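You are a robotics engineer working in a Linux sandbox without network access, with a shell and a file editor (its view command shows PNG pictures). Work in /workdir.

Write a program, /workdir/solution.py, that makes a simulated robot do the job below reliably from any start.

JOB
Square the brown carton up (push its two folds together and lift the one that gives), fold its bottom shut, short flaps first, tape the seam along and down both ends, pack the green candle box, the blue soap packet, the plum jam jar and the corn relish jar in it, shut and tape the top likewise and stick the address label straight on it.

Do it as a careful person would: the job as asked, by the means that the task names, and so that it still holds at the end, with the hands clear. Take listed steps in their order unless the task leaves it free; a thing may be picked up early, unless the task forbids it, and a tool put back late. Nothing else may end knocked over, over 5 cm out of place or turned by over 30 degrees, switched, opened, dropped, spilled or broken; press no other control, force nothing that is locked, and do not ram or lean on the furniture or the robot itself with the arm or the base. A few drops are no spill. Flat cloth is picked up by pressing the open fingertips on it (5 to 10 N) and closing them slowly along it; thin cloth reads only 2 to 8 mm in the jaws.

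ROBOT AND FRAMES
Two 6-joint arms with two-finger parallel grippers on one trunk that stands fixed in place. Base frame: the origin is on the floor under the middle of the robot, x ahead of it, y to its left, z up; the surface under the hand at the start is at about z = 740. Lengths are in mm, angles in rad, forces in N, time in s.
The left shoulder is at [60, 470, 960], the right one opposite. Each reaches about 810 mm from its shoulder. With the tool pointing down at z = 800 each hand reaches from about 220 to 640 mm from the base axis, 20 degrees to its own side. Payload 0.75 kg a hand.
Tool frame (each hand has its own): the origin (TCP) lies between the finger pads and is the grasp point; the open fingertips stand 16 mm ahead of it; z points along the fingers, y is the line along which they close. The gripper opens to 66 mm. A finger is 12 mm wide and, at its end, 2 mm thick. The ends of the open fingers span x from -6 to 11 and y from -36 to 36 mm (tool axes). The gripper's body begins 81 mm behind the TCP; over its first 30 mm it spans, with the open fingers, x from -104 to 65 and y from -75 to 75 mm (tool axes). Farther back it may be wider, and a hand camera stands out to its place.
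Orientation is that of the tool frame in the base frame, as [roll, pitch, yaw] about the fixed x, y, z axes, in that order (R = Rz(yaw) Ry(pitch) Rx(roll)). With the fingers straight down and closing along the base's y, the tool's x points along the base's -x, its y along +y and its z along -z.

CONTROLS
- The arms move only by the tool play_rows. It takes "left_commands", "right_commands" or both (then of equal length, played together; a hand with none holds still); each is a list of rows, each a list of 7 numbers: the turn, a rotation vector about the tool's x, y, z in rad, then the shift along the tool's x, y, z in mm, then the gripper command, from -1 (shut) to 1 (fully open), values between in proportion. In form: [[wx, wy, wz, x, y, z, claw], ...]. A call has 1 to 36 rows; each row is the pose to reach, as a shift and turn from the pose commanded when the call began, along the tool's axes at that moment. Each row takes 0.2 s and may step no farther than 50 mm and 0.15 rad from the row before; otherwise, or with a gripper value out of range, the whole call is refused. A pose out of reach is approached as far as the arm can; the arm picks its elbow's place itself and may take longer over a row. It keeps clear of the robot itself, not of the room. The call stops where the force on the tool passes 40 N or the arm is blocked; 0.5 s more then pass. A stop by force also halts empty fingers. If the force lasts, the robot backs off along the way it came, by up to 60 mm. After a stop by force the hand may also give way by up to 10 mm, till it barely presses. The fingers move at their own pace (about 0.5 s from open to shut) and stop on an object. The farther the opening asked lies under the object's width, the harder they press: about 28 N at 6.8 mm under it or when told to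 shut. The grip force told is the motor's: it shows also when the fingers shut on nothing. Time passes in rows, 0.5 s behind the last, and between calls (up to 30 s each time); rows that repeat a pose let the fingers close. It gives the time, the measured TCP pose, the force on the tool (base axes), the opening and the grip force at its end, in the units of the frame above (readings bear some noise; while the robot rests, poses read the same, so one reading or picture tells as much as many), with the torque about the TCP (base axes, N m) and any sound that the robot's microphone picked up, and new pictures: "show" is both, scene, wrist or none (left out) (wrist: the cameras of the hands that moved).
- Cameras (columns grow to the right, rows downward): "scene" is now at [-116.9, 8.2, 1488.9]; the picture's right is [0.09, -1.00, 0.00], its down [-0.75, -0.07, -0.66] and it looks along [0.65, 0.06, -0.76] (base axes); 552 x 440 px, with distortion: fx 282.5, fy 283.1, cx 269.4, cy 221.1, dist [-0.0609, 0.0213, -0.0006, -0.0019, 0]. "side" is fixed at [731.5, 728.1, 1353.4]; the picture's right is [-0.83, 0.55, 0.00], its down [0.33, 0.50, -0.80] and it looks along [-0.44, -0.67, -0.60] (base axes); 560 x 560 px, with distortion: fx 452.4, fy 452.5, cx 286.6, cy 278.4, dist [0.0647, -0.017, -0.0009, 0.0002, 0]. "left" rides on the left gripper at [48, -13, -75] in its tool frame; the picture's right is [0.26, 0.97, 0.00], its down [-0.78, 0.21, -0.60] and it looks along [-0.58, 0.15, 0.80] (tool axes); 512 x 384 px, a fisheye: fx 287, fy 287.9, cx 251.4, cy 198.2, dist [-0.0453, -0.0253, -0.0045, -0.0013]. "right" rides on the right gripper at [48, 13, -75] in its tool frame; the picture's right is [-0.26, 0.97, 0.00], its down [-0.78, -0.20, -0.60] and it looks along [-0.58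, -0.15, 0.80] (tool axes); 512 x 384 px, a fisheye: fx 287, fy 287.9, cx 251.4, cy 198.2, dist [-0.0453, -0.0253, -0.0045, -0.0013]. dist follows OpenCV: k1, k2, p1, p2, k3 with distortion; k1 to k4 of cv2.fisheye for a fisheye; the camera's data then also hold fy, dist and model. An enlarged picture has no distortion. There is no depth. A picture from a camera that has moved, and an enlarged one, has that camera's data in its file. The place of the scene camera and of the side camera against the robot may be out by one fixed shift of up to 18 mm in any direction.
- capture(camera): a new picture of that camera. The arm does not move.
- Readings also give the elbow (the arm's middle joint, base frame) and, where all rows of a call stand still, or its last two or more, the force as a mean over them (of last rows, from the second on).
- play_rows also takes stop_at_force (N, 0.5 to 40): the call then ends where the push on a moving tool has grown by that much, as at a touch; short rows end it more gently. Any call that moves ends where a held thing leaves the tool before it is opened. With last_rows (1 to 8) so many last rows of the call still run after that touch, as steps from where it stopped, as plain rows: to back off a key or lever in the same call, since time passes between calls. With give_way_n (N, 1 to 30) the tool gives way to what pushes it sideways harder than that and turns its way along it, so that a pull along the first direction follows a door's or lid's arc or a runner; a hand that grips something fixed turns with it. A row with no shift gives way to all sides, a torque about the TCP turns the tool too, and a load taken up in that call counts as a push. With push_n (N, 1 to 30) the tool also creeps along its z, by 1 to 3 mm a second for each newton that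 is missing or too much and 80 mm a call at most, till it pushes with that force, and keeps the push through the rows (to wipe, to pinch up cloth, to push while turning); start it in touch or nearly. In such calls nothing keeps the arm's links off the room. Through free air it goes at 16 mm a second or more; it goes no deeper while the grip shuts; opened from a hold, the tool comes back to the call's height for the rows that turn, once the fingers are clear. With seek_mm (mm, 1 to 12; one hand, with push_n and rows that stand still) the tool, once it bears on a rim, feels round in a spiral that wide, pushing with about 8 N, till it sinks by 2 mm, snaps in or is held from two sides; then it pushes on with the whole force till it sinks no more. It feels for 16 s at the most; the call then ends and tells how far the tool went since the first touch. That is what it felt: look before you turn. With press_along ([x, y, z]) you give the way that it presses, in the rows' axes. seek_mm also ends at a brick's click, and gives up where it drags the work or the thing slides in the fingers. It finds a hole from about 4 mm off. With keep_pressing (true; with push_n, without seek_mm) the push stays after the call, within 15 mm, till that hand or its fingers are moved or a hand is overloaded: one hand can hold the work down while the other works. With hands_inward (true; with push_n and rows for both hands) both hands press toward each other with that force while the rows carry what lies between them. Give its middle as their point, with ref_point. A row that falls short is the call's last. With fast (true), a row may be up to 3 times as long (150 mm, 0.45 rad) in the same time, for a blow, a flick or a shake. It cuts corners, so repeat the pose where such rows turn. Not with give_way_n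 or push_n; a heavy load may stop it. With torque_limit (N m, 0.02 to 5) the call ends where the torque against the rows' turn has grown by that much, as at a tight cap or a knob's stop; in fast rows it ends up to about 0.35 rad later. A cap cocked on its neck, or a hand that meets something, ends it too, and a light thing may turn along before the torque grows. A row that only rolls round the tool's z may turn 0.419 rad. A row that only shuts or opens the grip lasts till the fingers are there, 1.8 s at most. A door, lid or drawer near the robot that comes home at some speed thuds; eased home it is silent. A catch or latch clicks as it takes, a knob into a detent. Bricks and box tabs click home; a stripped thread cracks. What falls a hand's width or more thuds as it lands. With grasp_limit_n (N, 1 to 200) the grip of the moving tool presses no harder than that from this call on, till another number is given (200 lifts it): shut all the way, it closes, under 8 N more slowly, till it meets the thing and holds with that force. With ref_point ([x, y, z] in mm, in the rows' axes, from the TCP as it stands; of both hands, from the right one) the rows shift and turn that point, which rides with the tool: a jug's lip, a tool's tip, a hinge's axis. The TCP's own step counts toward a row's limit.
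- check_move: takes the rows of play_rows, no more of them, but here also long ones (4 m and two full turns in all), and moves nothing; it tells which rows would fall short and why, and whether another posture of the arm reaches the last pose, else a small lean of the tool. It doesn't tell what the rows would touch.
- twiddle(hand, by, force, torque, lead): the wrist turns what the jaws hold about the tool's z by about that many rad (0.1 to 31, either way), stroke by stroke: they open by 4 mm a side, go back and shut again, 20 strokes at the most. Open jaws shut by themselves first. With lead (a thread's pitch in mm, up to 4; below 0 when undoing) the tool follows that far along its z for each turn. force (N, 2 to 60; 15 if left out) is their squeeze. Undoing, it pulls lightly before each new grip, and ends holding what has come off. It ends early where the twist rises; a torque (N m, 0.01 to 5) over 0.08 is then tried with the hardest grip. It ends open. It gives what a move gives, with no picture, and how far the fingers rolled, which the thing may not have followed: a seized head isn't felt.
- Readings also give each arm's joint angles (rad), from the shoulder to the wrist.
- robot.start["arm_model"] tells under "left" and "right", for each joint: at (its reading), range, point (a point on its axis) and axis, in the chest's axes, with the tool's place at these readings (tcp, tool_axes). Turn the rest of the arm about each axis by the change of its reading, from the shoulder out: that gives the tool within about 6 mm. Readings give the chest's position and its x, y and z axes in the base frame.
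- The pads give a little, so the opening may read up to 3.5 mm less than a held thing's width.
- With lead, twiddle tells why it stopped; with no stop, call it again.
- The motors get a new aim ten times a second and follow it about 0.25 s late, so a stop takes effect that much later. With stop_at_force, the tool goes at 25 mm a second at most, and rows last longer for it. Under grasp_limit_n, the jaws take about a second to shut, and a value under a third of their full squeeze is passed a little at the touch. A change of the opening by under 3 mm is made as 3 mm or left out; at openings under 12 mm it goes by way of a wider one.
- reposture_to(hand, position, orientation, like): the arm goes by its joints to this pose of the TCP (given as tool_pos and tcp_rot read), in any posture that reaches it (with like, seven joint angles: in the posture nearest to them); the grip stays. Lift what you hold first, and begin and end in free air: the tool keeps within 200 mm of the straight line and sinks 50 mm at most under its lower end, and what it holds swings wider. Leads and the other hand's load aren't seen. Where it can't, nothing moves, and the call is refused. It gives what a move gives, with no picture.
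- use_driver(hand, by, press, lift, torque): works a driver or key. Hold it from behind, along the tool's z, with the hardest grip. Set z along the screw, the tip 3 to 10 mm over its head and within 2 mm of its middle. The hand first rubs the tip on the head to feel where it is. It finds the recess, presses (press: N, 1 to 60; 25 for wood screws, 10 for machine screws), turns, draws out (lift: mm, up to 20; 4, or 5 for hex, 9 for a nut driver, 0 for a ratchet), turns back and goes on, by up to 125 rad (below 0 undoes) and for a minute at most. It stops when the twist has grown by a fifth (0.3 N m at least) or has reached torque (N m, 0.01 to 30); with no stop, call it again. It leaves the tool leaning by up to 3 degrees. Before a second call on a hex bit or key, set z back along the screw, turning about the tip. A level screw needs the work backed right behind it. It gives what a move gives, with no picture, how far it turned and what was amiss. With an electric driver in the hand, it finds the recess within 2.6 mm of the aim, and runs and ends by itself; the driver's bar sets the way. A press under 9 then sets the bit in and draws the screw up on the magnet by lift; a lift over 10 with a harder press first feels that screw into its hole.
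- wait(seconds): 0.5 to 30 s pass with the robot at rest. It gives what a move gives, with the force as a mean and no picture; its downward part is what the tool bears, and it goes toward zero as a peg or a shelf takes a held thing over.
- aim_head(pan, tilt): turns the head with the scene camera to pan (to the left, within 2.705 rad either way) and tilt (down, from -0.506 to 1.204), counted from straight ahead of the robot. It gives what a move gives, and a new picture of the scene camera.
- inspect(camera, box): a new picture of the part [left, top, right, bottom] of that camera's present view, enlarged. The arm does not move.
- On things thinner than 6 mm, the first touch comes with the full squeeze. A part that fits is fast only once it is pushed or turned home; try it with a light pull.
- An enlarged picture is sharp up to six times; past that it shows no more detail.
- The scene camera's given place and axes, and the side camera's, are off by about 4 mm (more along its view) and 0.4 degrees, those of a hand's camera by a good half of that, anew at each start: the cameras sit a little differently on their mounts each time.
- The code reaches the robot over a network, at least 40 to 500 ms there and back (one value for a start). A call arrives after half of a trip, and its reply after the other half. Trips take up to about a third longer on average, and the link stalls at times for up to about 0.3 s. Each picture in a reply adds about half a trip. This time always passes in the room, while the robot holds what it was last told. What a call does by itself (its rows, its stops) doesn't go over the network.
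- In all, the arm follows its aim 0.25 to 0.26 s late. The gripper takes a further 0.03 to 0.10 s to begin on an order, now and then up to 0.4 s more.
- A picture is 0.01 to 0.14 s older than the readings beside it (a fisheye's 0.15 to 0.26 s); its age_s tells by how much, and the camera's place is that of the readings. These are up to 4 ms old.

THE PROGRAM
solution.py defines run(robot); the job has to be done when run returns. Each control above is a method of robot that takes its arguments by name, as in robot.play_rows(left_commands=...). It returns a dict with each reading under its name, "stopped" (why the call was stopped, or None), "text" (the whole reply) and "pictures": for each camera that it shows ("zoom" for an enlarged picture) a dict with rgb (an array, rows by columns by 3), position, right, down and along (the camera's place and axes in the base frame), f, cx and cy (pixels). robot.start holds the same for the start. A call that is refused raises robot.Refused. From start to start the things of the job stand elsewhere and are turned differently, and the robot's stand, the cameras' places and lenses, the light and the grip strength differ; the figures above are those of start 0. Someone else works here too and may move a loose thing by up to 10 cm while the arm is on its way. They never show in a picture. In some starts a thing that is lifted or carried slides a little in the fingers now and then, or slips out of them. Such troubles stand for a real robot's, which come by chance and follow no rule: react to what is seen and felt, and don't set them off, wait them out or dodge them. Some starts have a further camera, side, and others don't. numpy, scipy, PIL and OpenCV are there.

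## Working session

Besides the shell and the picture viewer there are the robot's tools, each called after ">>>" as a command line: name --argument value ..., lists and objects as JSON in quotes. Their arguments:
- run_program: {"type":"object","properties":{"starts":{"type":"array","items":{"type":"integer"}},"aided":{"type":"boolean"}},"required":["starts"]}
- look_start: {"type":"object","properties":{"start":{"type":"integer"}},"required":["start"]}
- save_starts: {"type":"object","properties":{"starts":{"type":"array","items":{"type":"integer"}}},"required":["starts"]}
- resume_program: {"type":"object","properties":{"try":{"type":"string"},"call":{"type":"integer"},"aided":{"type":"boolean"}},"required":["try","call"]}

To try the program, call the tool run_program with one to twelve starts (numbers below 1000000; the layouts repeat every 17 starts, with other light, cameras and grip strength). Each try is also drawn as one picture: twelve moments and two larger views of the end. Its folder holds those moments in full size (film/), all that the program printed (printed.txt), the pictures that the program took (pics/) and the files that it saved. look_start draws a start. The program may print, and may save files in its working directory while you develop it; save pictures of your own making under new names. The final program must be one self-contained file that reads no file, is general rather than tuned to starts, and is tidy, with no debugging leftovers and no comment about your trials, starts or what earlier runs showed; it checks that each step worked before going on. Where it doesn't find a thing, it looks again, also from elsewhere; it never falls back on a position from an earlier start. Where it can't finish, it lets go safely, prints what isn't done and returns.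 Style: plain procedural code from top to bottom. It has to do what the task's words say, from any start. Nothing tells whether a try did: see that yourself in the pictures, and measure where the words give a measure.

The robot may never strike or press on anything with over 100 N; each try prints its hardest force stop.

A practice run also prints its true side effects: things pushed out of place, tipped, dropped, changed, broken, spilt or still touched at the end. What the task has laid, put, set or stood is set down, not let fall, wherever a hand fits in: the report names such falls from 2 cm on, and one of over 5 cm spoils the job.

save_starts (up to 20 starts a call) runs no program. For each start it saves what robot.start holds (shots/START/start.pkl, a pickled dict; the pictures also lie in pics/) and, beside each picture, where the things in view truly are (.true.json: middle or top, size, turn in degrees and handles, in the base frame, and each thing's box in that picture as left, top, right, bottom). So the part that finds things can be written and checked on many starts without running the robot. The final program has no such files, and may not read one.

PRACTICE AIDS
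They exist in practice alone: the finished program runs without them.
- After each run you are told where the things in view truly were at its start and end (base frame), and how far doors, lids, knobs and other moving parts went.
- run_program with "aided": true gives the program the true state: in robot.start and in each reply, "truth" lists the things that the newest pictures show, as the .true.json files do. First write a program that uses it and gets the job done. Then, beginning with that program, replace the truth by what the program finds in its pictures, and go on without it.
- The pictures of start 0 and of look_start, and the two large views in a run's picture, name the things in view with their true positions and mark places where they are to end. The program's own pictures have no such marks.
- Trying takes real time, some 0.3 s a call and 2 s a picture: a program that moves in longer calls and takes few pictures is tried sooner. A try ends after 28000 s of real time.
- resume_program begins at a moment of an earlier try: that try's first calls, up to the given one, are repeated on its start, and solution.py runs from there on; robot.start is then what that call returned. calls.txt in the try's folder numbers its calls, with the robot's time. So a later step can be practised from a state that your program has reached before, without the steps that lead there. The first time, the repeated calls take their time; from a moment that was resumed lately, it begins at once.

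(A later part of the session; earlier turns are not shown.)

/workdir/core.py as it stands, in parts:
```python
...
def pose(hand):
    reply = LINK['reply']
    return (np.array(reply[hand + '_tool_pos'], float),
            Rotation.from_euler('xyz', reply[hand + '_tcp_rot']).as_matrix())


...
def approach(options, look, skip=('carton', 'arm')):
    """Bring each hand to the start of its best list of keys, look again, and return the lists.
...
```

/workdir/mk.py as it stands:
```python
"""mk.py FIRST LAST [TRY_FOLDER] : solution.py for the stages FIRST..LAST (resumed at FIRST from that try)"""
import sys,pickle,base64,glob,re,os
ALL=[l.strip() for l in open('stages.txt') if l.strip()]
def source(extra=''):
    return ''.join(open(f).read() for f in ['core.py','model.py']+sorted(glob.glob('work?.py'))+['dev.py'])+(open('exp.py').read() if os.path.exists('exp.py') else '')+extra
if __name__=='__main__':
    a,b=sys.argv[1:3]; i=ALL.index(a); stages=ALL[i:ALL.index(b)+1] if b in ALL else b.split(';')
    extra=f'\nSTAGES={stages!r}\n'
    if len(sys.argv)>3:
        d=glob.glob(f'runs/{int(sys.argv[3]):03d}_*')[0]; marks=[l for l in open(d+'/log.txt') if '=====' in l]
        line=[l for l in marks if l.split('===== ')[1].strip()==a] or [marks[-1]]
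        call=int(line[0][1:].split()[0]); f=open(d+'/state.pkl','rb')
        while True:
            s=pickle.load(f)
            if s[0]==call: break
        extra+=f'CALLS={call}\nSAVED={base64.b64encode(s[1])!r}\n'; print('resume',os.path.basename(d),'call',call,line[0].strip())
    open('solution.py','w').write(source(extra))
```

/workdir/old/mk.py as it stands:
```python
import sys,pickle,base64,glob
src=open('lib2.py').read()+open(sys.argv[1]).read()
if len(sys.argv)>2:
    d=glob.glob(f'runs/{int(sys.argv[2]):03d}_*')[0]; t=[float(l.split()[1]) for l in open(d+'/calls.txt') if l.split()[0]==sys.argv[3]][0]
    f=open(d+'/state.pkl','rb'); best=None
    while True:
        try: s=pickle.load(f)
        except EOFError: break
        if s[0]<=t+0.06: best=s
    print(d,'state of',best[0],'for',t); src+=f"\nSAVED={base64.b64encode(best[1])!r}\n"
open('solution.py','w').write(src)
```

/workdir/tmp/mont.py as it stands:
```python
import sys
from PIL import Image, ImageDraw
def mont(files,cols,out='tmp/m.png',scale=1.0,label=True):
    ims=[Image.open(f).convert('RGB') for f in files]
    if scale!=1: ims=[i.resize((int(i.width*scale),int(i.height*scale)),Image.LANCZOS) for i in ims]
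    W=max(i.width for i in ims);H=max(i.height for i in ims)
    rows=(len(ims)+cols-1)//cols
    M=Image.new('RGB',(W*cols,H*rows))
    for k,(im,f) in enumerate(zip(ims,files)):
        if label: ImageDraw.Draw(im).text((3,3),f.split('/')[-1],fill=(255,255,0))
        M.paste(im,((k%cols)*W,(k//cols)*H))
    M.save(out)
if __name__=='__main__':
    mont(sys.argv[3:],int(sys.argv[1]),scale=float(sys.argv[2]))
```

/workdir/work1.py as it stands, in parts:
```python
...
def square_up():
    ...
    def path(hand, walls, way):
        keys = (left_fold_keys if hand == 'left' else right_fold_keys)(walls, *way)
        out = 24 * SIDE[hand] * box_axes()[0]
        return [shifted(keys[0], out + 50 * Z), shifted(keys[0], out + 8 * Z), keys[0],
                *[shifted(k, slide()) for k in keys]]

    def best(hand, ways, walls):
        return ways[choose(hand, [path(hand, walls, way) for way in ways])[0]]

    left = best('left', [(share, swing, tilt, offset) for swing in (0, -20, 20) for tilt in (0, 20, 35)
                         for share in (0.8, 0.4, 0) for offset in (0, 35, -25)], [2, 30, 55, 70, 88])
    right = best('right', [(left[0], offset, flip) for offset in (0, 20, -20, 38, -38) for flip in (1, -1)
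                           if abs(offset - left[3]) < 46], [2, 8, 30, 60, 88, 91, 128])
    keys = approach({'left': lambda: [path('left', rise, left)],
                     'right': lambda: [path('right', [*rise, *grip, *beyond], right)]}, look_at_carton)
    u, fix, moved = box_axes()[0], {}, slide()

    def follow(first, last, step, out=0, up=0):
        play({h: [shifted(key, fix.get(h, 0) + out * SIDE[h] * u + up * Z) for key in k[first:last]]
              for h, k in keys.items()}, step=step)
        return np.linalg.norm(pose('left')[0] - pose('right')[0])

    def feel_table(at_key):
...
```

```bash
cd /workdir && export OMP_NUM_THREADS=1 && python3 - <<'E'
s=open('work1.py').read()
a=s.index("    left = best('left'"); b=s.index("    keys = approach({'left': lambda: [path('left', rise")
s=s[:a]+'''    walls = [2, 8, 30, 60, 88, 91, 128]
    offset = best('right', [(0.4, offset, flip) for offset in (0, 20, -20, 40) for flip in (1, -1)], walls)[1]
    left = best('left', [(share, swing, tilt, across) for swing in (0, -20, 20) for tilt in (0, 20, 35)
                         for share in (0.8, 0.4, 0) for across in (0, 35, -25) if abs(across - offset) < 50],
                [2, 30, 55, 70, 88])
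    right = best('right', [(left[0], offset, flip) for flip in (1, -1)], walls)
'''+s[b:]
s=s.replace('''        return np.linalg.norm(pose('left')[0] - pose('right')[0])
''','''        (p, A), (q, B) = pose('left'), pose('right')
        return np.linalg.norm(p + A @ [11, 0, 16] - q - B @ [2, -28 * right[2], 16])
''')
open('work1.py','w').write(s)
E
python3 dry.py 2>&1 | grep -v "0/1 " | cut -c1-200 | head -70; python3 mk.py survey fold_long_flaps; cat tmp/plan.py | head -30
```

```text
--- 0: 65 calls 169.5 s, cpu 2
   square_up left option 29/81 margin 0.50 q4 0.58 elbow 1.54 {'blue soap packet': -1}
--- 1: 61 calls 162.7 s, cpu 3
   square_up left option 0/81 margin 0.49 q4 0.57 elbow 1.52 {'blue soap packet': 3}
--- 2: 60 calls 165.1 s, cpu 3
--- 3: 61 calls 166.9 s, cpu 2
   square_up left option 1/81 margin 0.39 q4 0.53 elbow 1.31 {'blue soap packet': 4}
--- 4: 65 calls 170.3 s, cpu 2
--- 5: 64 calls 162.7 s, cpu 2
--- 6: 65 calls 172.1 s, cpu 2
   square_up left option 0/81 margin 0.37 q4 0.44 elbow 1.26 {'blue soap packet': 2}
--- 7: 61 calls 163.3 s, cpu 2
--- 8: 61 calls 161.5 s, cpu 2
--- 9: 60 calls 164.9 s, cpu 2
   square_up left option 14/81 margin 0.07 q4 0.69 elbow 0.67 {}
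--- 10: 61 calls 164.1 s, cpu 2
   square_up right option 6/8 margin 0.75 q4 0.60 elbow 1.53 {'feeder': -12}
   square_up right option 0/2 margin 0.75 q4 0.60 elbow 1.53 {'feeder': -12}
--- 11: 65 calls 172.7 s, cpu 3
   square_up right option 6/8 margin 0.70 q4 0.56 elbow 1.38 {'feeder': -21}
   square_up left option 18/54 margin 0.48 q4 0.46 elbow 1.49 {'corn relish jar': -1}
   square_up right option 0/2 margin 0.70 q4 0.56 elbow 1.56 {'feeder': -21}
--- 12: 61 calls 162.3 s, cpu 2
--- 13: 60 calls 161.1 s, cpu 2
--- 14: 67 calls 185.3 s, cpu 2
--- 15: 65 calls 170.1 s, cpu 3
   square_up left option 19/54 margin 0.44 q4 0.49 elbow 1.42 {'plum jam jar': -8}
--- 16: 61 calls 161.9 s, cpu 2
import sys; sys.path.insert(0,'/workdir/tmp')
from lay import *; import cv2
ims=[]
for n in range(17):
    im=np.full((330,480,3),255,np.uint8); T=things(n)
    def px(p): return (int(240-p[1]*0.4),int(330-(p[0]-50)*0.4))
    def rect(c,l,w,yaw,col):
        y=np.radians(yaw); e=np.array([np.cos(y),np.sin(y)]); f=np.array([-e[1],e[0]])
        cv2.polylines(im,[np.array([px(np.array(c[:2])+i*l/2*e+j*w/2*f) for i,j in((1,1),(1,-1),(-1,-1),(-1,1))])],True,col,1)
    c=np.array(T['brown carton']['centre']); yw=T['brown carton']['yaw']; y=np.radians(yw); u=-np.array([np.cos(y),np.sin(y),0])
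    rect(c-85*u,410,271,yw,(0,80,160)); rect(c-85*u,410,101,yw,(0,80,160))
    for k,col in (('green candle box',(0,140,0)),('blue soap packet',(255,0,0)),('red tape gun',(0,0,255)),('address label',(0,0,0))):
        if k in T: t=T[k]; rect(t['centre'],*t['size'][:2],t['yaw'],col)
    t=T['address label']; y=np.radians(t['yaw']+90); rect(np.array(t['centre'])+26*np.array([np.cos(y),np.sin(y),0]),120,118,t['yaw'],(90,90,90))
    for k in ('plum jam jar','corn relish jar'): cv2.circle(im,px(T[k]['centre']),10,(128,0,128))
    cv2.line(im,px((172,600)),px((172,-600)),(0,0,0)); cv2.circle(im,px((60,470)),4,(0,0,0)); cv2.circle(im,px((60,-470)),4,(0,0,0))
    cv2.line(im,px((c[0]+258,200)),px((c[0]+258,-200)),(180,180,180))
    cv2.putText(im,str(n),(5,20),0,0.7,(0,0,0)); cv2.rectangle(im,(0,0),(479,329),(0,0,0)); ims.append(im)
ims+=[np.full_like(ims[0],255)]*3
cv2.imwrite('/workdir/tmp/m.png',np.vstack([np.hstack(ims[i:i+4]) for i in range(0,20,4)]))
```

>>> run_program --starts '[3,5,11]' --aided true

```text
start 3: the program ran to its end; ended at 92 s after 67 calls; force stops 0; side effects: farm carton back is still touched; farm carton back bottom is still touched; picture: runs/067_start3/film.png
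truly, at the start (base frame, mm): brown carton middle [415.0, 5.0, 742.0], turned -90.0 degrees; green candle box middle [415.0, 325.0, 760.0], turned 98.0 degrees; brown carton inside top [370.0, 5.0, 828.0], turned -90.0 degrees; blue soap packet middle [410.0, 198.0, 755.0], turned -4.0 degrees; plum jam jar middle [311.0, 368.0, 773.0], turned 159.0 degrees; corn relish jar middle [305.0, 205.0, 773.0], turned -90.0 degrees; address label middle [495.0, -400.0, 815.0], turned -90.0 degrees; red tape gun middle [550.0, 306.0, 769.0], turned -82.0 degrees; brown carton front bottom flap middle [321.0, 5.0, 742.0], turned to 0.0 degrees (shut 90.0, open 0.0); brown carton left bottom flap middle [325.0, 40.0, 749.0], turned to 0.0 degrees (shut 90.0, open 0.0); brown carton back bottom flap middle [321.0, -165.0, 752.0], turned to 0.0 degrees (shut 90.0, open 0.0); brown carton left wall middle [415.0, 40.0, 749.0], turned to 2.0 degrees (shut 90.0, open 0.0); brown carton back wall middle [415.0, -165.0, 752.0], turned to 178.0 degrees (shut 90.0, open 0.0); brown carton left top flap middle [505.0, 40.0, 749.0], turned to 0.0 degrees (shut 90.0, open 0.0); brown carton front top flap middle [509.0, 5.0, 742.0], turned to 0.0 degrees (shut 90.0, open 0.0); brown carton back top flap middle [509.0, -165.0, 752.0], turned to 0.0 degrees (shut 90.0, open 0.0)
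truly, at the end (base frame, mm): brown carton middle [414.0, -190.0, 747.0], turned -92.0 degrees; green candle box middle [415.0, 325.0, 760.0], turned 98.0 degrees; brown carton inside top [368.0, -185.0, 833.0], turned -92.0 degrees; blue soap packet middle [456.0, 239.0, 755.0], turned -3.0 degrees; plum jam jar middle [311.0, 368.0, 773.0], turned 159.0 degrees; corn relish jar middle [305.0, 205.0, 773.0], turned -90.0 degrees; address label middle [495.0, -400.0, 815.0], turned -90.0 degrees; brown carton back bottom flap middle [323.0, -62.0, 861.0], turned to 4.7 degrees (shut 90.0, open 0.0); brown carton left wall middle [419.0, -6.0, 801.0], turned to 135.0 degrees (shut 90.0, open 0.0); brown carton back wall middle [416.0, -65.0, 866.0], turned to 45.0 degrees (shut 90.0, open 0.0); brown carton left bottom flap middle [330.0, -2.0, 798.0], turned to -1.6 degrees (shut 90.0, open 0.0); brown carton left top flap middle [509.0, -9.0, 803.0], turned to 0.0 degrees (shut 90.0, open 0.0); brown carton back top flap middle [510.0, -68.0, 868.0], turned to 0.0 degrees (shut 90.0, open 0.0); brown carton right bottom flap middle [321.0, -245.0, 811.0], turned to -0.0 degrees (shut 90.0, open 0.0); brown carton front bottom flap middle [321.0, -187.0, 746.0], turned to 1.0 degrees (shut 90.0, open 0.0); brown carton right wall middle [411.0, -248.0, 813.0], turned to 135.0 degrees (shut 90.0, open 0.0)
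truly, parts that move: brown carton front bottom flap turns from 90 (shut) to 0 (open) degrees: 0 at the start, 0 to 1 on the way, 1 at the end; brown carton left bottom flap turns from 90 (shut) to 0 (open) degrees: 0 at the start, -1.6 to 0 on the way, -1.6 at the end; brown carton back bottom flap turns from 90 (shut) to 0 (open) degrees: 0 at the start, 0 to 4.7 on the way, 4.7 at the end; brown carton left wall turns from 90 (shut) to 0 (open) degrees: 2 at the start, 2 to 135 on the way, 135 at the end; brown carton back wall turns from 90 (shut) to 0 (open) degrees: 178 at the start, 45 to 178 on the way, 45 at the end; brown carton left top flap turns from 90 (shut) to 0 (open) degrees: 0 at the start, 0 to 0 on the way, 0 at the end; brown carton front top flap turns from 90 (shut) to 0 (open) degrees: 0 at the start, 0 to 0.1 on the way, 0.1 at the end; brown carton back top flap turns from 90 (shut) to 0 (open) degrees: 0 at the start, 0 to 0 on the way, 0 at the end
TROUBLE in stand_up the work does not stay put ['stand_up:695', 'approach:465']

start 5: the program ran to its end; ended at 230 s after 129 calls; force stops 0; side effects: farm carton back bottom is still touched; picture: runs/067_start5/film.png
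truly, at the start (base frame, mm): brown carton middle [315.0, 105.0, 742.0], turned -90.0 degrees; green candle box middle [301.0, 426.0, 760.0], turned 119.0 degrees; brown carton inside top [270.0, 105.0, 828.0], turned -90.0 degrees; blue soap packet middle [302.0, 311.0, 755.0], turned -111.0 degrees; plum jam jar middle [205.0, 405.0, 773.0], turned -90.0 degrees; corn relish jar middle [205.0, 305.0, 773.0], turned -90.0 degrees; address label middle [395.0, -300.0, 815.0], turned -90.0 degrees; label feeder middle [421.0, -300.0, 777.0], turned -90.0 degrees; red tape gun middle [450.0, 406.0, 769.0], turned -82.0 degrees
truly, at the end (base frame, mm): brown carton middle [281.0, 110.0, 876.0], turned -147.0 degrees; green candle box middle [301.0, 426.0, 760.0], turned 119.0 degrees; brown carton inside top [328.0, 37.0, 920.0], turned -147.0 degrees; blue soap packet middle [302.0, 311.0, 755.0], turned -111.0 degrees; plum jam jar middle [205.0, 405.0, 773.0], turned -90.0 degrees; corn relish jar middle [205.0, 305.0, 773.0], turned -90.0 degrees; address label middle [395.0, -300.0, 815.0], turned -90.0 degrees; brown carton back bottom flap middle [368.0, -34.0, 969.0], turned to 7.8 degrees (shut 90.0, open 0.0); brown carton left bottom flap middle [392.0, 80.0, 915.0], turned to 99.6 degrees (shut 90.0, open 0.0); brown carton back wall middle [371.0, -39.0, 876.0], turned to 91.9 degrees (shut 90.0, open 0.0); brown carton front bottom flap middle [297.0, 86.0, 958.0], turned to 41.8 degrees (shut 90.0, open 0.0); brown carton left wall middle [429.0, 101.0, 876.0], turned to 88.1 degrees (shut 90.0, open 0.0); brown carton right bottom flap middle [261.0, -8.0, 921.0], turned to 91.8 degrees (shut 90.0, open 0.0); brown carton back top flap middle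 [374.0, -44.0, 782.0], turned to -8.4 degrees (shut 90.0, open 0.0); brown carton right wall middle [224.0, -30.0, 876.0], turned to 88.1 degrees (shut 90.0, open 0.0); brown carton left top flap middle [429.0, 101.0, 786.0], turned to 0.1 degrees (shut 90.0, open 0.0)
truly, parts that move: brown carton left wall turns from 90 (shut) to 0 (open) degrees: 2 at the start, 2 to 135 on the way, 88.1 at the end; brown carton left top flap turns from 90 (shut) to 0 (open) degrees: 0 at the start, 0 to 0.1 on the way, 0.1 at the end; brown carton left bottom flap turns from 90 (shut) to 0 (open) degrees: 0 at the start, 0 to 172 on the way, 99.6 at the end; brown carton front top flap turns from 90 (shut) to 0 (open) degrees: 0 at the start, 0 to 2.3 on the way, 0.5 at the end; brown carton front bottom flap turns from 90 (shut) to 0 (open) degrees: 0 at the start, -1.9 to 75.7 on the way, 41.8 at the end; brown carton back wall turns from 90 (shut) to 0 (open) degrees: 178 at the start, 45 to 178 on the way, 91.9 at the end; brown carton back top flap turns from 90 (shut) to 0 (open) degrees: 0 at the start, -8.4 to 2.4 on the way, -8.4 at the end; brown carton back bottom flap turns from 90 (shut) to 0 (open) degrees: 0 at the start, -12.9 to 8.4 on the way, 7.8 at the end
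done 229.0

start 11: the program ran to its end; ended at 29 s after 16 calls; force stops 1, the hardest at 43 N; side effects: none; picture: runs/067_start11/film.png
truly, at the start (base frame, mm): brown carton middle [322.0, 52.0, 742.0], turned -80.0 degrees; green candle box middle [359.0, 437.0, 760.0], turned -92.0 degrees; brown carton inside top [278.0, 45.0, 828.0], turned -80.0 degrees; blue soap packet middle [363.0, 340.0, 755.0], turned -1.0 degrees; plum jam jar middle [282.0, 440.0, 773.0], turned -179.0 degrees; corn relish jar middle [273.0, 312.0, 773.0], turned -25.0 degrees; address label middle [407.0, -308.0, 815.0], turned -123.0 degrees; brown carton left wall middle [316.0, 87.0, 749.0], turned to 2.0 degrees (shut 90.0, open 0.0); brown carton left bottom flap middle [227.0, 72.0, 749.0], turned to 0.0 degrees (shut 90.0, open 0.0); brown carton front bottom flap middle [229.0, 37.0, 742.0], turned to 0.0 degrees (shut 90.0, open 0.0); brown carton left top flap middle [405.0, 102.0, 749.0], turned to 0.0 degrees (shut 90.0, open 0.0); brown carton front top flap middle [414.0, 68.0, 742.0], turned to 0.0 degrees (shut 90.0, open 0.0); brown carton back wall middle [351.0, -115.0, 752.0], turned to 178.0 degrees (shut 90.0, open 0.0); brown carton back bottom flap middle [258.0, -131.0, 752.0], turned to 0.0 degrees (shut 90.0, open 0.0); brown carton back top flap middle [443.0, -99.0, 752.0], turned to 0.0 degrees (shut 90.0, open 0.0); red tape gun middle [517.0, 445.0, 769.0], turned -100.0 degrees
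truly, at the end (base frame, mm): brown carton middle [322.0, 52.0, 742.0], turned -80.0 degrees; green candle box middle [359.0, 437.0, 760.0], turned -92.0 degrees; brown carton inside top [278.0, 45.0, 828.0], turned -80.0 degrees; blue soap packet middle [363.0, 340.0, 755.0], turned -1.0 degrees; plum jam jar middle [282.0, 440.0, 773.0], turned -179.0 degrees; corn relish jar middle [273.0, 312.0, 773.0], turned -25.0 degrees; address label middle [407.0, -308.0, 819.0], turned -123.0 degrees; brown carton back wall middle [351.0, -115.0, 752.0], turned to 178.0 degrees (shut 90.0, open 0.0); brown carton left wall middle [316.0, 87.0, 749.0], turned to 2.0 degrees (shut 90.0, open 0.0); brown carton back bottom flap middle [258.0, -131.0, 752.0], turned to 0.0 degrees (shut 90.0, open 0.0); brown carton left top flap middle [405.0, 102.0, 749.0], turned to 0.0 degrees (shut 90.0, open 0.0); brown carton left bottom flap middle [227.0, 72.0, 749.0], turned to 0.0 degrees (shut 90.0, open 0.0); label feeder middle [429.0, -322.0, 777.0], turned -123.0 degrees; brown carton back top flap middle [443.0, -99.0, 752.0], turned to 0.0 degrees (shut 90.0, open 0.0); brown carton front top flap middle [414.0, 68.0, 742.0], turned to 0.0 degrees (shut 90.0, open 0.0); brown carton front bottom flap middle [229.0, 37.0, 742.0], turned to 0.0 degrees (shut 90.0, open 0.0)
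truly, parts that move: brown carton left wall turns from 90 (shut) to 0 (open) degrees: 2 at the start, 2 to 2 on the way, 2 at the end; brown carton left bottom flap turns from 90 (shut) to 0 (open) degrees: 0 at the start, 0 to 0 on the way, 0 at the end; brown carton front bottom flap turns from 90 (shut) to 0 (open) degrees: 0 at the start, 0 to 0 on the way, 0 at the end; brown carton left top flap turns from 90 (shut) to 0 (open) degrees: 0 at the start, 0 to 0 on the way, 0 at the end; brown carton front top flap turns from 90 (shut) to 0 (open) degrees: 0 at the start, 0 to 0 on the way, 0 at the end; brown carton back wall turns from 90 (shut) to 0 (open) degrees: 178 at the start, 178 to 178 on the way, 178 at the end; brown carton back bottom flap turns from 90 (shut) to 0 (open) degrees: 0 at the start, 0 to 0 on the way, 0 at the end; brown carton back top flap turns from 90 (shut) to 0 (open) degrees: 0 at the start, 0 to 0 on the way, 0 at the end
TROUBLE in square_up stopped in row 1 (right hand): the force on the tool passed its limit at 43 N (the readings are from after the stop); the commanded pose is now the measured one ['square_up:620', 'feel_table:613', 'settle:287', 'play:254']
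```

```bash
cd /workdir && for s in 3 5 11; do cut -c1-190 runs/067_start$s/log.txt | grep -v option; echo; done
```

```text
[0 0.0] ===== survey
[5 7.7] ===== square_up
[8 19.0] look [415.  -79.9] yaw 90 wall 2 (off [0.  0.1] 0 2) tilt=0 z=[740.0, 743.0] bbf=0 btf=0 bw=178 fbf=0 lbf=0 ltf=0 lw=2 rbf=-0
[23 33.6] squeezed l: e=[5.7 8.9 4.1] ae=0.3 gap=0.0 r: e=[  2.8 -12.6  -0.4] ae=1.1 gap=56.6
[24 35.8] lifted 407.0 404.6 l: e=[13.7 16.5  4.9] ae=1.2 gap=0.0 r: e=[  5.8 -16.5  -0.9] ae=2.0 gap=56.9
[25 35.8] tilt=12 z=[740.0, 793.0] bbf=0 btf=0 bw=178 fbf=0 ftf=0 lbf=0 ltf=0 lw=2 rbf=-0
[37 49.3] squeezed l: e=[ 4.9 10.2  0.5] ae=0.6 gap=0.0 r: e=[  2.8 -12.8  -2.5] ae=1.2 gap=56.2
[38 51.6] lifted 408.7 393.2 l: e=[6.4 9.1 0.9] ae=0.7 gap=0.0 r: e=[  5.4 -10.5   2.1] ae=0.8 gap=55.0
[39 51.6] tilt=0 z=[740.0, 744.0] bbf=0 btf=0 bw=146 fbf=0 ftf=0 lbf=0 ltf=0 lw=34 rbf=-0
[40 55.2] arc l: e=[5.4 3.9 1.4] ae=0.5 gap=0.0 r: e=[ 2.1 -5.   1.9] ae=1.0 gap=53.8
[44 61.0] caged l: e=[5.8 3.3 1.2] ae=0.5 gap=0.0 r: e=[ 5.1 -0.9 24.2] ae=3.2 gap=65.1
[45 61.0] tilt=0 z=[740.0, 743.0] bbf=0 btf=0 bw=93 fbf=0 lbf=0 ltf=0 lw=87 rbf=-0 rw=87
[47 66.6] bent l: e=[ 0.1  1.6 -0.7] ae=0.4 gap=0.0 r: e=[ 2.1 -1.7  4.1] ae=0.7 gap=65.5
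[48 66.6] look [ 421.  -120.4] yaw 92 wall 132 (off [  6.  -36.7] 2 12) tilt=0 z=[740.0, 743.0] bbf=0 btf=0 bw=48 lbf=0 ltf=0 lw=132 rbf=-0 rtf=-0 rw=132
[48 66.6] ===== stand_up
[50 69.2] look [ 421.  -120.5] yaw 92 wall 132 (off [ 0.  -0.1] 0 -0) tilt=0 z=[740.0, 743.0] bbf=0 btf=0 bw=48 lbf=0 ltf=0 lw=132 rbf=-0 rtf=-0 rw=132
[57 75.7] look [ 421.9 -127.9] yaw 92 wall 135 (off [ 0.9 -7.4] 0 3) tilt=1 z=[740.0, 749.0] bbf=0 btf=0 bw=45 lbf=0 ltf=0 lw=135 rbf=-0 rtf=-0 rw=135
[59 82.1] !! ["right hand out of reach, approached as far as the arm can: row 25 (row 25: the arm would meet the robot's body; short by 11.0 mm and 0.035 rad)"]
[60 87.7] look [ 416.1 -129.9] yaw 88 wall 135 (off [-5.8 -2. ] -4 0) tilt=2 z=[740.0, 755.0] bbf=5 btf=0 bw=45 fbf=1 lbf=-2 ltf=0 lw=135 rbf=-0 rw=135
[61 87.7] !! ["right hand out of reach, approached as far as the arm can: row 1 (row 1: the arm would meet the robot's body; short by 21.0 mm and 0.035 rad)"]
[62 89.0] look [ 416.1 -129.9] yaw 88 wall 135 (off [0. 0.] 0 0) tilt=2 z=[740.0, 755.0] bbf=5 btf=0 bw=45 fbf=1 lbf=-2 ltf=0 lw=135 rbf=-0 rw=135
[63 89.0] !! ["right hand out of reach, approached as far as the arm can: row 1 (row 1: the arm would meet the robot's body; short by 21.0 mm and 0.035 rad)"]
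[64 90.3] look [ 416.1 -129.9] yaw 88 wall 135 (off [0. 0.] 0 0) tilt=2 z=[740.0, 755.0] bbf=5 btf=0 bw=45 fbf=1 lbf=-2 ltf=0 lw=135 rbf=-0 rw=135
[65 90.3] !! ["right hand out of reach, approached as far as the arm can: row 1 (row 1: the arm would meet the robot's body; short by 21.0 mm and 0.035 rad)"]
[66 91.6] look [ 416.1 -129.9] yaw 88 wall 135 (off [0. 0.] 0 0) tilt=2 z=[740.0, 755.0] bbf=5 btf=0 bw=45 fbf=1 lbf=-2 ltf=0 lw=135 rbf=-0 rw=135
[66 91.6] TROUBLE the work does not stay put
[67 91.6] END tilt=2 z=[740.0, 754.0] bbf=5 btf=0 bw=45 fbf=1 ftf=0 lbf=-2 ltf=0 lw=135 rbf=-0

[0 0.0] ===== survey
[5 2.8] ===== square_up
[8 14.9] look [315.   20.1] yaw 90 wall 2 (off [0.  0.1] 0 2) tilt=0 z=[740.0, 743.0] bbf=0 btf=0 bw=178 lbf=0 ltf=0 lw=2 rbf=-0 rtf=-0 rw=2
[36 46.1] squeezed l: e=[ 6.  12.5  0.5] ae=0.9 gap=0.0 r: e=[ -1.1 -10.4  -2.6] ae=1.3 gap=55.6
[37 48.4] lifted 411.7 396.8 l: e=[ 9.1 13.2  0.4] ae=1.3 gap=0.0 r: e=[ 0.5 -7.3 -1.4] ae=0.8 gap=55.2
[38 48.4] tilt=0 z=[740.0, 745.0] bbf=0 btf=0 bw=148 lbf=0 ltf=0 lw=32 rbf=-0 rtf=-0 rw=32
[39 52.3] arc l: e=[ 5.9  7.9 -0.6] ae=0.8 gap=0.0 r: e=[-1.2  1.   4.4] ae=0.9 gap=54.0
[42 57.3] caged l: e=[ 5.3  6.9 -0.8] ae=0.8 gap=0.0 r: e=[-0.1  3.5 10.3] ae=2.2 gap=66.0
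[43 57.3] tilt=0 z=[740.0, 743.0] bbf=0 btf=0 bw=93 lbf=0 ltf=0 lw=87 rbf=-0 rtf=-0 rw=87
[45 63.1] bent l: e=[ 0.  3. -2.] ae=0.4 gap=0.0 r: e=[-0.6  2.5  5.8] ae=1.1 gap=66.0
[46 63.1] look [349.2  17.7] yaw 86 wall 123 (off [8.7 1.4] -4 3) tilt=0 z=[740.0, 743.0] bbf=0 btf=0 bw=57 lbf=0 ltf=0 lw=123 rbf=-0 rtf=-0 rw=123
[46 63.1] ===== stand_up
[48 65.7] look [352.2  14.9] yaw 85 wall 135 (off [ 3.  -2.8] -1 12) tilt=14 z=[740.0, 803.0] bbf=0 bw=45 fbf=0 lbf=0 ltf=0 lw=135 rbf=-0 rtf=-0 rw=135
[50 68.1] look [352.9  11.4] yaw 85 wall 132 (off [ 0.7 -3.4] 0 -3) tilt=11 z=[740.0, 789.0] bbf=0 btf=0 bw=48 lbf=0 ltf=0 lw=132 rbf=-0 rtf=-0 rw=132
[57 75.3] look [344.2 -25. ] yaw 85 wall 116 (off [ -8.7 -36.5] 0 -16) tilt=3 z=[740.0, 756.0] bbf=0 btf=0 bw=64 lbf=0 ltf=0 lw=116 rbf=-0 rtf=-0 rw=116
[60 85.7] look [415.7 -99.4] yaw 108 wall 82 (off [ 71.5 -74.4] 23 -34) tilt=0 z=[740.0, 743.0] bbf=0 btf=0 bw=98 fbf=1 ftf=1 lbf=0 ltf=0 lw=82
[62 91.3] look [415.7 -99.4] yaw 108 wall 82 (off [0. 0.] 0 0) tilt=0 z=[740.0, 743.0] bbf=0 bw=98 fbf=1 lbf=0 ltf=0 lw=82 rbf=2 rw=82
[67 97.8] pinched l: e=[-17.3 -12.9  -8.7] ae=2.0 gap=0.0 r: e=[ 3.4 -0.   4.3] ae=0.9 gap=3.4
[70 111.9] hanging l: e=[-1.   0.9 -0.8] ae=0.2 gap=0.0 r: e=[2.5 0.4 5.2] ae=1.0 gap=2.4
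[74 116.9] look [374.8   3.7] yaw 17 wall 80 (off [ 9.8 -1.3] -18 8) tilt=90 z=[826.0, 927.0] bbf=-2 btf=2 bw=100 fbf=1 lbf=-0 lw=80 rbf=1 rtf=0 rw=80
[74 116.9] ===== fold_bottom_short_flaps
[76 121.2] look [374.8   3.7] yaw 17 wall 80 (off [0. 0.] 0 0) tilt=90 z=[826.0, 927.0] bbf=-2 btf=2 bw=100 fbf=1 ftf=1 lbf=-0 lw=80 rbf=1 rw=80
[84 130.5] look [351.5  -2.8] yaw 35 wall 80 (off [-1.8  0.4] 0 0) tilt=90 z=[826.0, 927.0] bbf=-1 bw=100 fbf=-1 ftf=1 lbf=-0 ltf=0 lw=80 rbf=1 rw=80
[86 139.0] look [351.5  -2.8] yaw 35 wall 80 (off [0. 0.] 0 0) tilt=90 z=[826.0, 927.0] bbf=-1 bw=100 fbf=-1 ftf=1 lbf=-0 lw=80 rbf=1 rtf=0 rw=80
[95 152.7] look [362.3   3. ] yaw 36 wall 89 (off [-2.7 -2. ] 1 1) tilt=90 z=[826.0, 928.0] bbf=-1 bw=91 fbf=-2 ftf=2 lbf=-0 lw=89 rbf=113 rtf=0 rw=89
[100 164.8] look [360.9   2.1] yaw 36 wall 88 (off [-1.4 -0.9] 0 -1) tilt=90 z=[826.0, 927.0] bbf=-1 btf=0 bw=92 fbf=-1 lbf=-0 lw=88 rbf=64 rtf=0 rw=88
[105 169.1] !! ['stopped in row 29 (left hand): the held thing left the tool; the commanded pose is now the measured one']
[106 176.6] !! ['stopped in row 1 (left hand): the held thing left the tool; the commanded pose is now the measured one']
[107 179.2] creased l: e=[0.9 4.5 4.1] ae=0.6 gap=6.8 r: e=[ -4.7  -1.5 -10.3] ae=1.8 gap=56.0
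[111 190.6] look [353.3   3.4] yaw 34 wall 87 (off [-7.6  1.3] -2 -0) tilt=90 z=[826.0, 927.0] bbf=-1 bw=93 fbf=-1 lbf=120 ltf=0 lw=87 rbf=63 rtf=-0 rw=87
[116 200.4] creased l: e=[-3.3  0.2  5.7] ae=0.7 gap=66.0 r: e=[ 0.2 -2.2  1.3] ae=0.3 gap=9.2
[118 205.0] look [351.2  -9.9] yaw 29 wall 88 (off [ -2.1 -13.4] -5 0) tilt=90 z=[826.0, 927.0] bbf=-1 bw=92 fbf=-1 lbf=100 ltf=0 lw=88 rbf=99 rtf=-0 rw=88
[118 205.0] ===== fold_long_flaps
[121 215.1] look [351.2  -9.9] yaw 29 wall 88 (off [0. 0.] 0 0) tilt=90 z=[826.0, 927.0] bbf=-1 btf=1 bw=92 fbf=-1 ftf=0 lbf=100 lw=88 rbf=99 rw=88
[126 227.1] folded l: e=[0.4 1.4 6. ] ae=0.8 gap=0.0 r: e=[ 1.2  3.4 38.9] ae=5.0 gap=66.0
[128 229.0] look [324.9  37.2] yaw 33 wall 88 (off [-26.3  47.2] 4 0) tilt=90 z=[825.0, 926.0] bbf=8 btf=-8 bw=92 fbf=42 lbf=100 ltf=0 lw=88 rbf=92 rw=88
[128 229.0] ===== end
[129 229.0] END tilt=90 z=[825.0, 926.0] bbf=8 btf=-8 bw=92 fbf=42 lbf=100 ltf=0 lw=88 rbf=92 rw=88

[0 0.0] ===== survey
[5 8.0] ===== square_up
[8 20.0] look [336.8 -31.7] yaw 100 wall 2 (off [-0.   0.1] 0 2) tilt=0 z=[740.0, 743.0] bbf=0 btf=0 bw=178 fbf=0 ftf=0 lbf=0 ltf=0 lw=2
[15 27.1] !! ['stopped in row 1 (right hand): the force on the tool passed its limit at 43 N (the readings are from after the stop); the commanded pose is now the measured one']
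[15 28.2] TROUBLE stopped in row 1 (right hand): the force on the tool passed its limit at 43 N (the readings are from after the stop); the commanded pose is now the measured one
[16 28.2] END tilt=0 z=[740.0, 743.0] bbf=0 btf=0 bw=178 fbf=0 ftf=0 lbf=0 ltf=0 lw=2
```

```bash
cd /workdir
ls runs/067_start5/pics/*zoom.png | wc -l; python3 tmp/mont.py 4 0.6 $(ls runs/067_start5/pics/*zoom.png | sed -n '6,13p') $(ls runs/067_start5/pics/*zoom.png | tail -4)
```

```text
22
```

View /workdir/tmp/m.png

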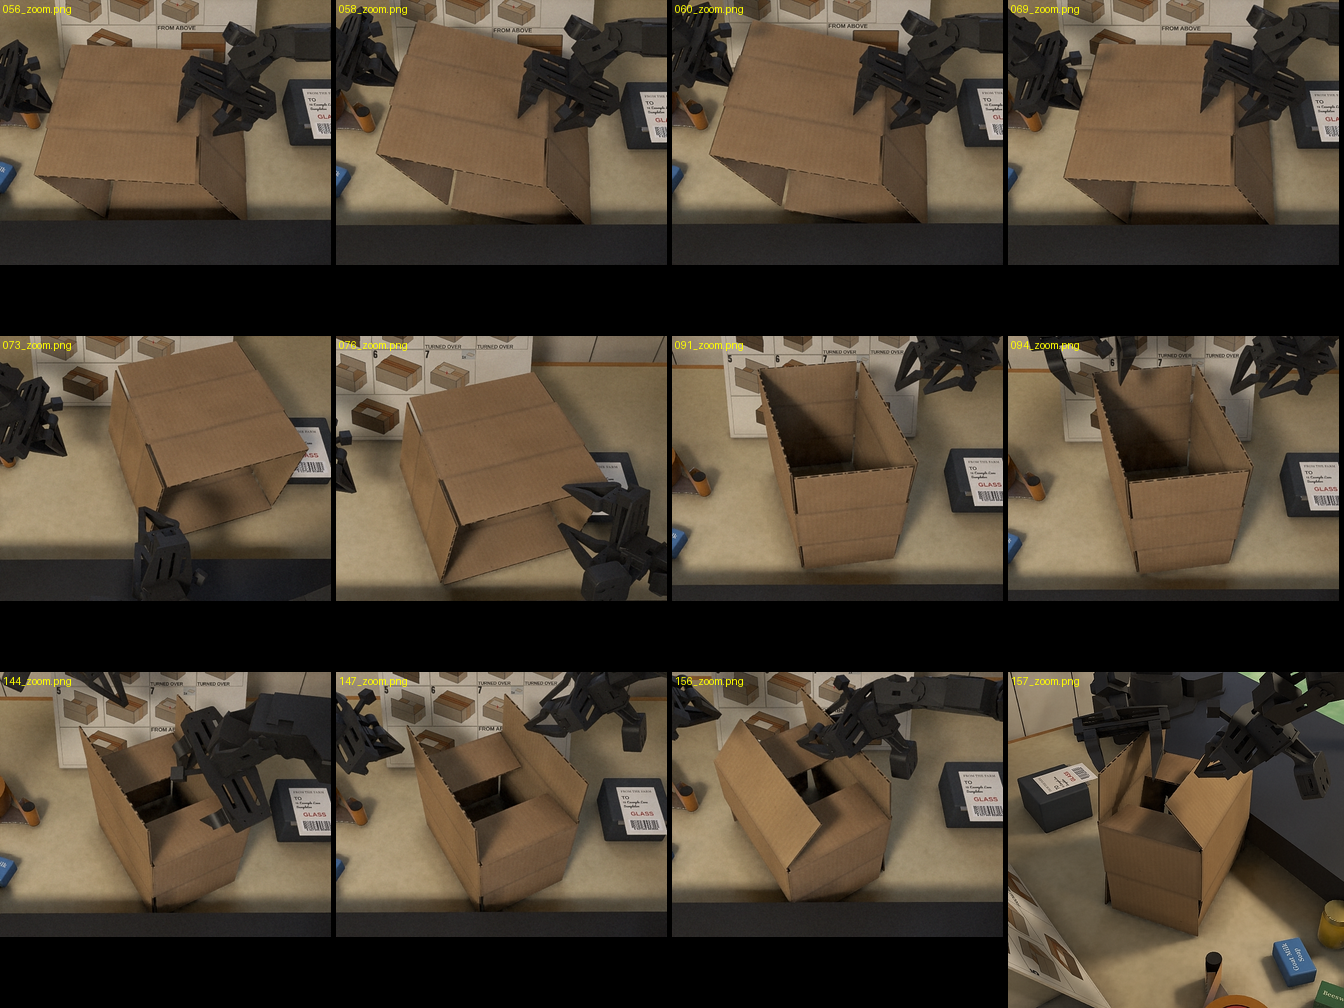

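```bash
cd /workdir && cat old/g0.py old/g2.py old/g4.py old/g5.py
```

```text
def frame():
    C,u,d,lw=tube(); box_block(C,u); W['O']=C+Z*51; W['O'][2]=927; W['B']=np.column_stack([u,np.cross(Z,u),Z])
def pt(a,b,c): return W['O']+W['B']@[a,b,c]
def where(P): return W['B'].T@(P-W['O'])
def slant(end,lean,roll,sg):
    u,n,_=W['B'].T
    return axes(-(Z*cosd(roll)+n*sind(roll))*cosd(lean)-end*u*sind(lean),sg*(n*cosd(roll)-Z*sind(roll)))
def diag(gamma,lean,sg):
    u,n,_=W['B'].T; o=-u*cosd(gamma)-n*sind(gamma); return leaning(-o,lean,sg)
def longf(side,a,r,f): return pt(a,side*(86-r*sind(f)+2*cosd(f)),r*cosd(f)+2*sind(f))
def short(end,r,f,lean,w,b=0,out=0): return put(pt(end*(120+out-r*sind(f)+2*cosd(f)),b,-4+r*cosd(f)+2*sind(f)),slant(end,lean,0,-end),w)


def gun(a,c,beta,b=0):
    u=W['B'][:,0]; A,d=W.get('hold',(np.eye(3),np.zeros(3))); G=gunR(np.degrees(np.arctan2(-u[1],-u[0])),beta,90)@A.T
    return (pt(a,b,c)+G@(GRIP-A@ROLLER-d),G@RT,-1)
def roller(): 
    p,R=pose('left'); A,d=W.get('hold',(np.eye(3),np.zeros(3))); return where(p+R@RT.T@(A@ROLLER+d-GRIP))
def measure(r,fix=True):
    t=truth(r).get('red tape gun')
    if t is None: print('no gun'); return
    p,R=pose('left'); G=R@RT.T; d=G.T@(np.array(t['centre'])-p)+GRIP; v=unit(G.T@(np.array(t['handles'][0])-t['centre'])); v0=unit([-93.3,-17.2,0])
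    w=np.cross(v0,v); A=Rot.from_rotvec(w).as_matrix(); print('   hold',np.degrees(w),d,'tilt',t['tilt'],'true roller',where(p+G@(A@ROLLER+d-GRIP)))
    if fix: W['hold']=(A,d); keep()
def see(tag,P=None,w=110,cams=('side',),fix=False):
    for cam in cams:
        r=zoom(cam,pt(*roller()) if P is None else P,w if cam=='side' else w*0.5,W.get(cam))
        if cam==cams[0]: W['seen']=r['text']; measure(r,fix)
    brief(tag)
def brief(tag):
    p,R=pose('left'); print(tag,'roller',roller(),'lag',W['B'].T@(p-aim('left')[0]),'gap',gap('left'),[l for l in extra(S['r']) if 'heard' in l])
def frame():
    C,u,d,lw=tube(); box_block(C,u); W['O']=C+Z*51; W['O'][2]=927; W['B']=np.column_stack([u,np.cross(Z,u),Z])
def pt(a,b,c): return W['O']+W['B']@[a,b,c]
def where(P): return W['B'].T@(P-W['O'])
def slant(end,lean,roll,sg):
    u,n,_=W['B'].T
    return axes(-(Z*cosd(roll)+n*sind(roll))*cosd(lean)-end*u*sind(lean),sg*(n*cosd(roll)-Z*sind(roll)))
def diag(gamma,lean,sg):
    u,n,_=W['B'].T; o=-u*cosd(gamma)-n*sind(gamma); return leaning(-o,lean,sg)
def longf(side,a,r,f): return pt(a,side*(86-r*sind(f)+2*cosd(f)),r*cosd(f)+2*sind(f))
def short(end,r,f,lean,w,b=0,out=0): return put(pt(end*(120+out-r*sind(f)+2*cosd(f)),b,-4+r*cosd(f)+2*sind(f)),slant(end,lean,0,-end),w)


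def gun(a,c,beta,b=0):
    u=W['B'][:,0]; return gun_key(pt(a,b,c),gunR(np.degrees(np.arctan2(-u[1],-u[0])),beta,90),-1)
def roller(): 
    p,R=pose('left'); return where(p+R@RT.T@(ROLLER-GRIP))
def see(tag,P=None,w=110,cams=('scene',)):
    for cam in cams: r=zoom(cam,pt(*roller()) if P is None else P,w if cam=='side' else w*0.5,W.get(cam))
    carton_truth(r,tag); show(tag); print('   roller',roller(),[ (n,t) for n,t in truth(r).items() if 'tape' in n and 'gun' not in n])

def run(robot):
    init(robot); frame(); O=W['O'].copy(); u=W['B'][:,0]; yaw=np.degrees(np.arctan2(u[0],u[1])); print('yaw',yaw,O)
    p,R,_=aim('right'); D=np.array([375,5,927.]); p=p-Z*3
    go('right',p,step=5)
    play({'right':[(O+(D-O)*t+turn(Z,-(56-yaw)*t)@(p-O),turn(Z,-(56-yaw)*t)@R) for t in np.linspace(0,1,6)[1:]]},step=8,ang=0.05)
    frame(); u=W['B'][:,0]; print('yaw',np.degrees(np.arctan2(u[0],u[1])),W['O']); show('turned')
    c=np.array([550,306,769.]); psi=-82
    G=gunR(psi,0,0); N=c+G@ROLLER; H,R,_=gun_key(N,G); h='left'
    keys=[(H+Z*80,R,0.6),(H+Z*40,R,0.6),(H,R,0.6)]+[on_nose(N+(H-N)*0.7*(1-cosd(th)),gunR(psi+dp,th,rho),-1)[:2]+(-1,) for th,rho,dp in [(10,0,0),(25,10,0),(40,30,-5),(55,50,-14),(70,70,-25),(80,90,-35)]]; N=N+(H-N)*0.58; N[2]=769
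    keys+=[gun_key(N+Z*60,gunR(psi-35,80,90),-1),gun_key(N+Z*190,gunR(psi-45,82,90),-1),gun(40,45,85,170),gun(-120,45,92,120),gun(-165,20,92,30),gun(-165,-50,92)]
    rest=[gun(-136,-50,92),gun(-136,14,92),gun(0,14,60),gun(136,14,45),gun(136,-60,35),gun(140,-60,70)]
    choose(h,[keys+rest],skip=('red','table')); print(ARM[h]['next'][::8].round(2).tolist())
    Q=ARM[h]['next']; print([clearance(h,[q],22,('red','table'),True) for q in Q[::4]])
    travel(h,keys); play({h:keys[1:2]}); settle([h])
    go(h,H,step=15); play({h:[(None,None,-1),(None,),(None,)]})
    play({h:keys[3:9]},step=15,ang=0.08); play({h:keys[9:]},step=25,ang=0.08); settle([h])
    gun_truth(zoom('side',pt(-165,0,0),110)); see('start')
def frame():
    C,u,d,lw=tube(); box_block(C,u); W['O']=C+Z*51; W['O'][2]=927; W['B']=np.column_stack([u,np.cross(Z,u),Z])
def pt(a,b,c): return W['O']+W['B']@[a,b,c]
def where(P): return W['B'].T@(P-W['O'])
def slant(end,lean,roll,sg):
    u,n,_=W['B'].T
    return axes(-(Z*cosd(roll)+n*sind(roll))*cosd(lean)-end*u*sind(lean),sg*(n*cosd(roll)-Z*sind(roll)))
def diag(gamma,lean,sg):
    u,n,_=W['B'].T; o=-u*cosd(gamma)-n*sind(gamma); return leaning(-o,lean,sg)
def longf(side,a,r,f): return pt(a,side*(86-r*sind(f)+2*cosd(f)),r*cosd(f)+2*sind(f))
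def short(end,r,f,lean,w,b=0,out=0): return put(pt(end*(120+out-r*sind(f)+2*cosd(f)),b,-4+r*cosd(f)+2*sind(f)),slant(end,lean,0,-end),w)


def gun(a,c,beta,b=0):
    u=W['B'][:,0]; A,d=W.get('hold',(np.eye(3),np.zeros(3))); G=gunR(np.degrees(np.arctan2(-u[1],-u[0])),beta,90)@A.T
    return (pt(a,b,c)+G@(GRIP-A@ROLLER-d),G@RT,-1)
def roller(): 
    p,R=pose('left'); A,d=W.get('hold',(np.eye(3),np.zeros(3))); return where(p+R@RT.T@(A@ROLLER+d-GRIP))
def measure(r):
    t=truth(r).get('red tape gun')
    if t is None: print('no gun'); return
    p,R=pose('left'); G=R@RT.T; d=G.T@(np.array(t['centre'])-p)+GRIP; v=unit(G.T@(np.array(t['handles'][0])-t['centre'])); v0=unit([-93.3,-17.2,0])
    w=np.cross(v0,v); W['hold']=(Rot.from_rotvec(w).as_matrix(),d); keep(); print('   hold',np.degrees(w),d,'tilt',t['tilt'],'roller',roller())
def see(tag,P=None,w=110,cams=('scene',)):
    for cam in cams:
        r=zoom(cam,pt(*roller()) if P is None else P,w if cam=='side' else w*0.5,W.get(cam))
        if cam==cams[0]: carton_truth(r,tag); measure(r)
    show(tag)

def run(robot):
    init(robot); h='left'; W['side']=robot.capture(camera='side')['pictures']['side']; W['scene']=robot.capture(camera='scene')['pictures']['scene']
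    see('start',cams=('side',)); go(h,*gun(70,30,60),step=10); settle([h]); see('level',cams=('side',)); go(h,*gun(70,25,60),step=10); settle([h])
    go(h,*gun(70,3,60),step=5); see('down',cams=('side',))
    p,R,_=aim('right'); play({'right':[(p+Z*20-R[:,2]*10,),(p+Z*30-R[:,2]*140,)]})
    go(h,*gun(20,3,90),step=8); go(h,*gun(20,-20,90),step=5); robot.wait(seconds=1.5); go(h,*gun(45,-20,90),step=5); see('90',cams=('side','scene'))
    go(h,*gun(45,-5,110),step=8); go(h,*gun(45,-20,110),step=5);  go(h,*gun(65,-20,110),step=5); see('110',cams=('side','scene'))
    go(h,*gun(65,-5,125),step=8); go(h,*gun(65,-20,125),step=5);  go(h,*gun(85,-20,125),step=5); see('125',cams=('side','scene'))
    go(h,*gun(100,30,100),step=8); see('up',cams=('side','scene'))
def frame():
    C,u,d,lw=tube(); box_block(C,u); W['O']=C+Z*51; W['O'][2]=927; W['B']=np.column_stack([u,np.cross(Z,u),Z])
def pt(a,b,c): return W['O']+W['B']@[a,b,c]
def where(P): return W['B'].T@(P-W['O'])
def slant(end,lean,roll,sg):
    u,n,_=W['B'].T
    return axes(-(Z*cosd(roll)+n*sind(roll))*cosd(lean)-end*u*sind(lean),sg*(n*cosd(roll)-Z*sind(roll)))
def diag(gamma,lean,sg):
    u,n,_=W['B'].T; o=-u*cosd(gamma)-n*sind(gamma); return leaning(-o,lean,sg)
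def longf(side,a,r,f): return pt(a,side*(86-r*sind(f)+2*cosd(f)),r*cosd(f)+2*sind(f))
def short(end,r,f,lean,w,b=0,out=0): return put(pt(end*(120+out-r*sind(f)+2*cosd(f)),b,-4+r*cosd(f)+2*sind(f)),slant(end,lean,0,-end),w)


def gun(a,c,beta,b=0):
    u=W['B'][:,0]; A,d=W.get('hold',(np.eye(3),np.zeros(3))); G=gunR(np.degrees(np.arctan2(-u[1],-u[0])),beta,90)@A.T
    return (pt(a,b,c)+G@(GRIP-A@ROLLER-d),G@RT,-1)
def roller(): 
    p,R=pose('left'); A,d=W.get('hold',(np.eye(3),np.zeros(3))); return where(p+R@RT.T@(A@ROLLER+d-GRIP))
def measure(r,fix=True):
    t=truth(r).get('red tape gun')
    if t is None: print('no gun'); return
    p,R=pose('left'); G=R@RT.T; d=G.T@(np.array(t['centre'])-p)+GRIP; v=unit(G.T@(np.array(t['handles'][0])-t['centre'])); v0=unit([-93.3,-17.2,0])
    w=np.cross(v0,v); A=Rot.from_rotvec(w).as_matrix(); print('   hold',np.degrees(w),d,'tilt',t['tilt'],'true roller',where(p+G@(A@ROLLER+d-GRIP)))
    if fix: W['hold']=(A,d); keep()
def see(tag,P=None,w=110,cams=('side',),fix=False):
    for cam in cams:
        r=zoom(cam,pt(*roller()) if P is None else P,w if cam=='side' else w*0.5,W.get(cam))
        if cam==cams[0]: W['seen']=r['text']; measure(r,fix)
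    brief(tag)
def brief(tag):
    p,R=pose('left'); print(tag,'roller',roller(),'lag',W['B'].T@(p-aim('left')[0]),'gap',gap('left'),[l for l in extra(S['r']) if 'heard' in l])

def run(robot):
    init(robot); h='left'; W['side']=robot.capture(camera='side')['pictures']['side']; W['scene']=robot.capture(camera='scene')['pictures']['scene']
    def view():
        go(h,*gun(190,-20,70,90),step=15); zoom('side',pt(100,0,0),70,W['side'])
    go(h,*gun(140,40,50),step=15); go(h,*gun(105,25,50),step=15); settle([h]); see('over',fix=True)
    for k in ((105,12,50),(105,8,50),(105,4,50),(105,0,50),(105,-4,50),(118,-2,50),(135,4,45),(155,0,35),(155,-10,10)):
        go(h,*gun(*k),step=5); brief(str(k))
    see('wall',fix=True)
    for k in [(a,-12,10) for a in (140,135,130,125,120,115)]+[(115,c,10) for c in (-22,-32,-42,-52,-62,-72,-82)]:
        go(h,*gun(*k),step=5); brief(str(k))
    see('down')
    for k in ((125,-70,25),(128,-70,35),(128,-70,45),(128,-70,55),(160,-70,55)):
        go(h,*gun(*k),step=5); brief(str(k))
    view()
```

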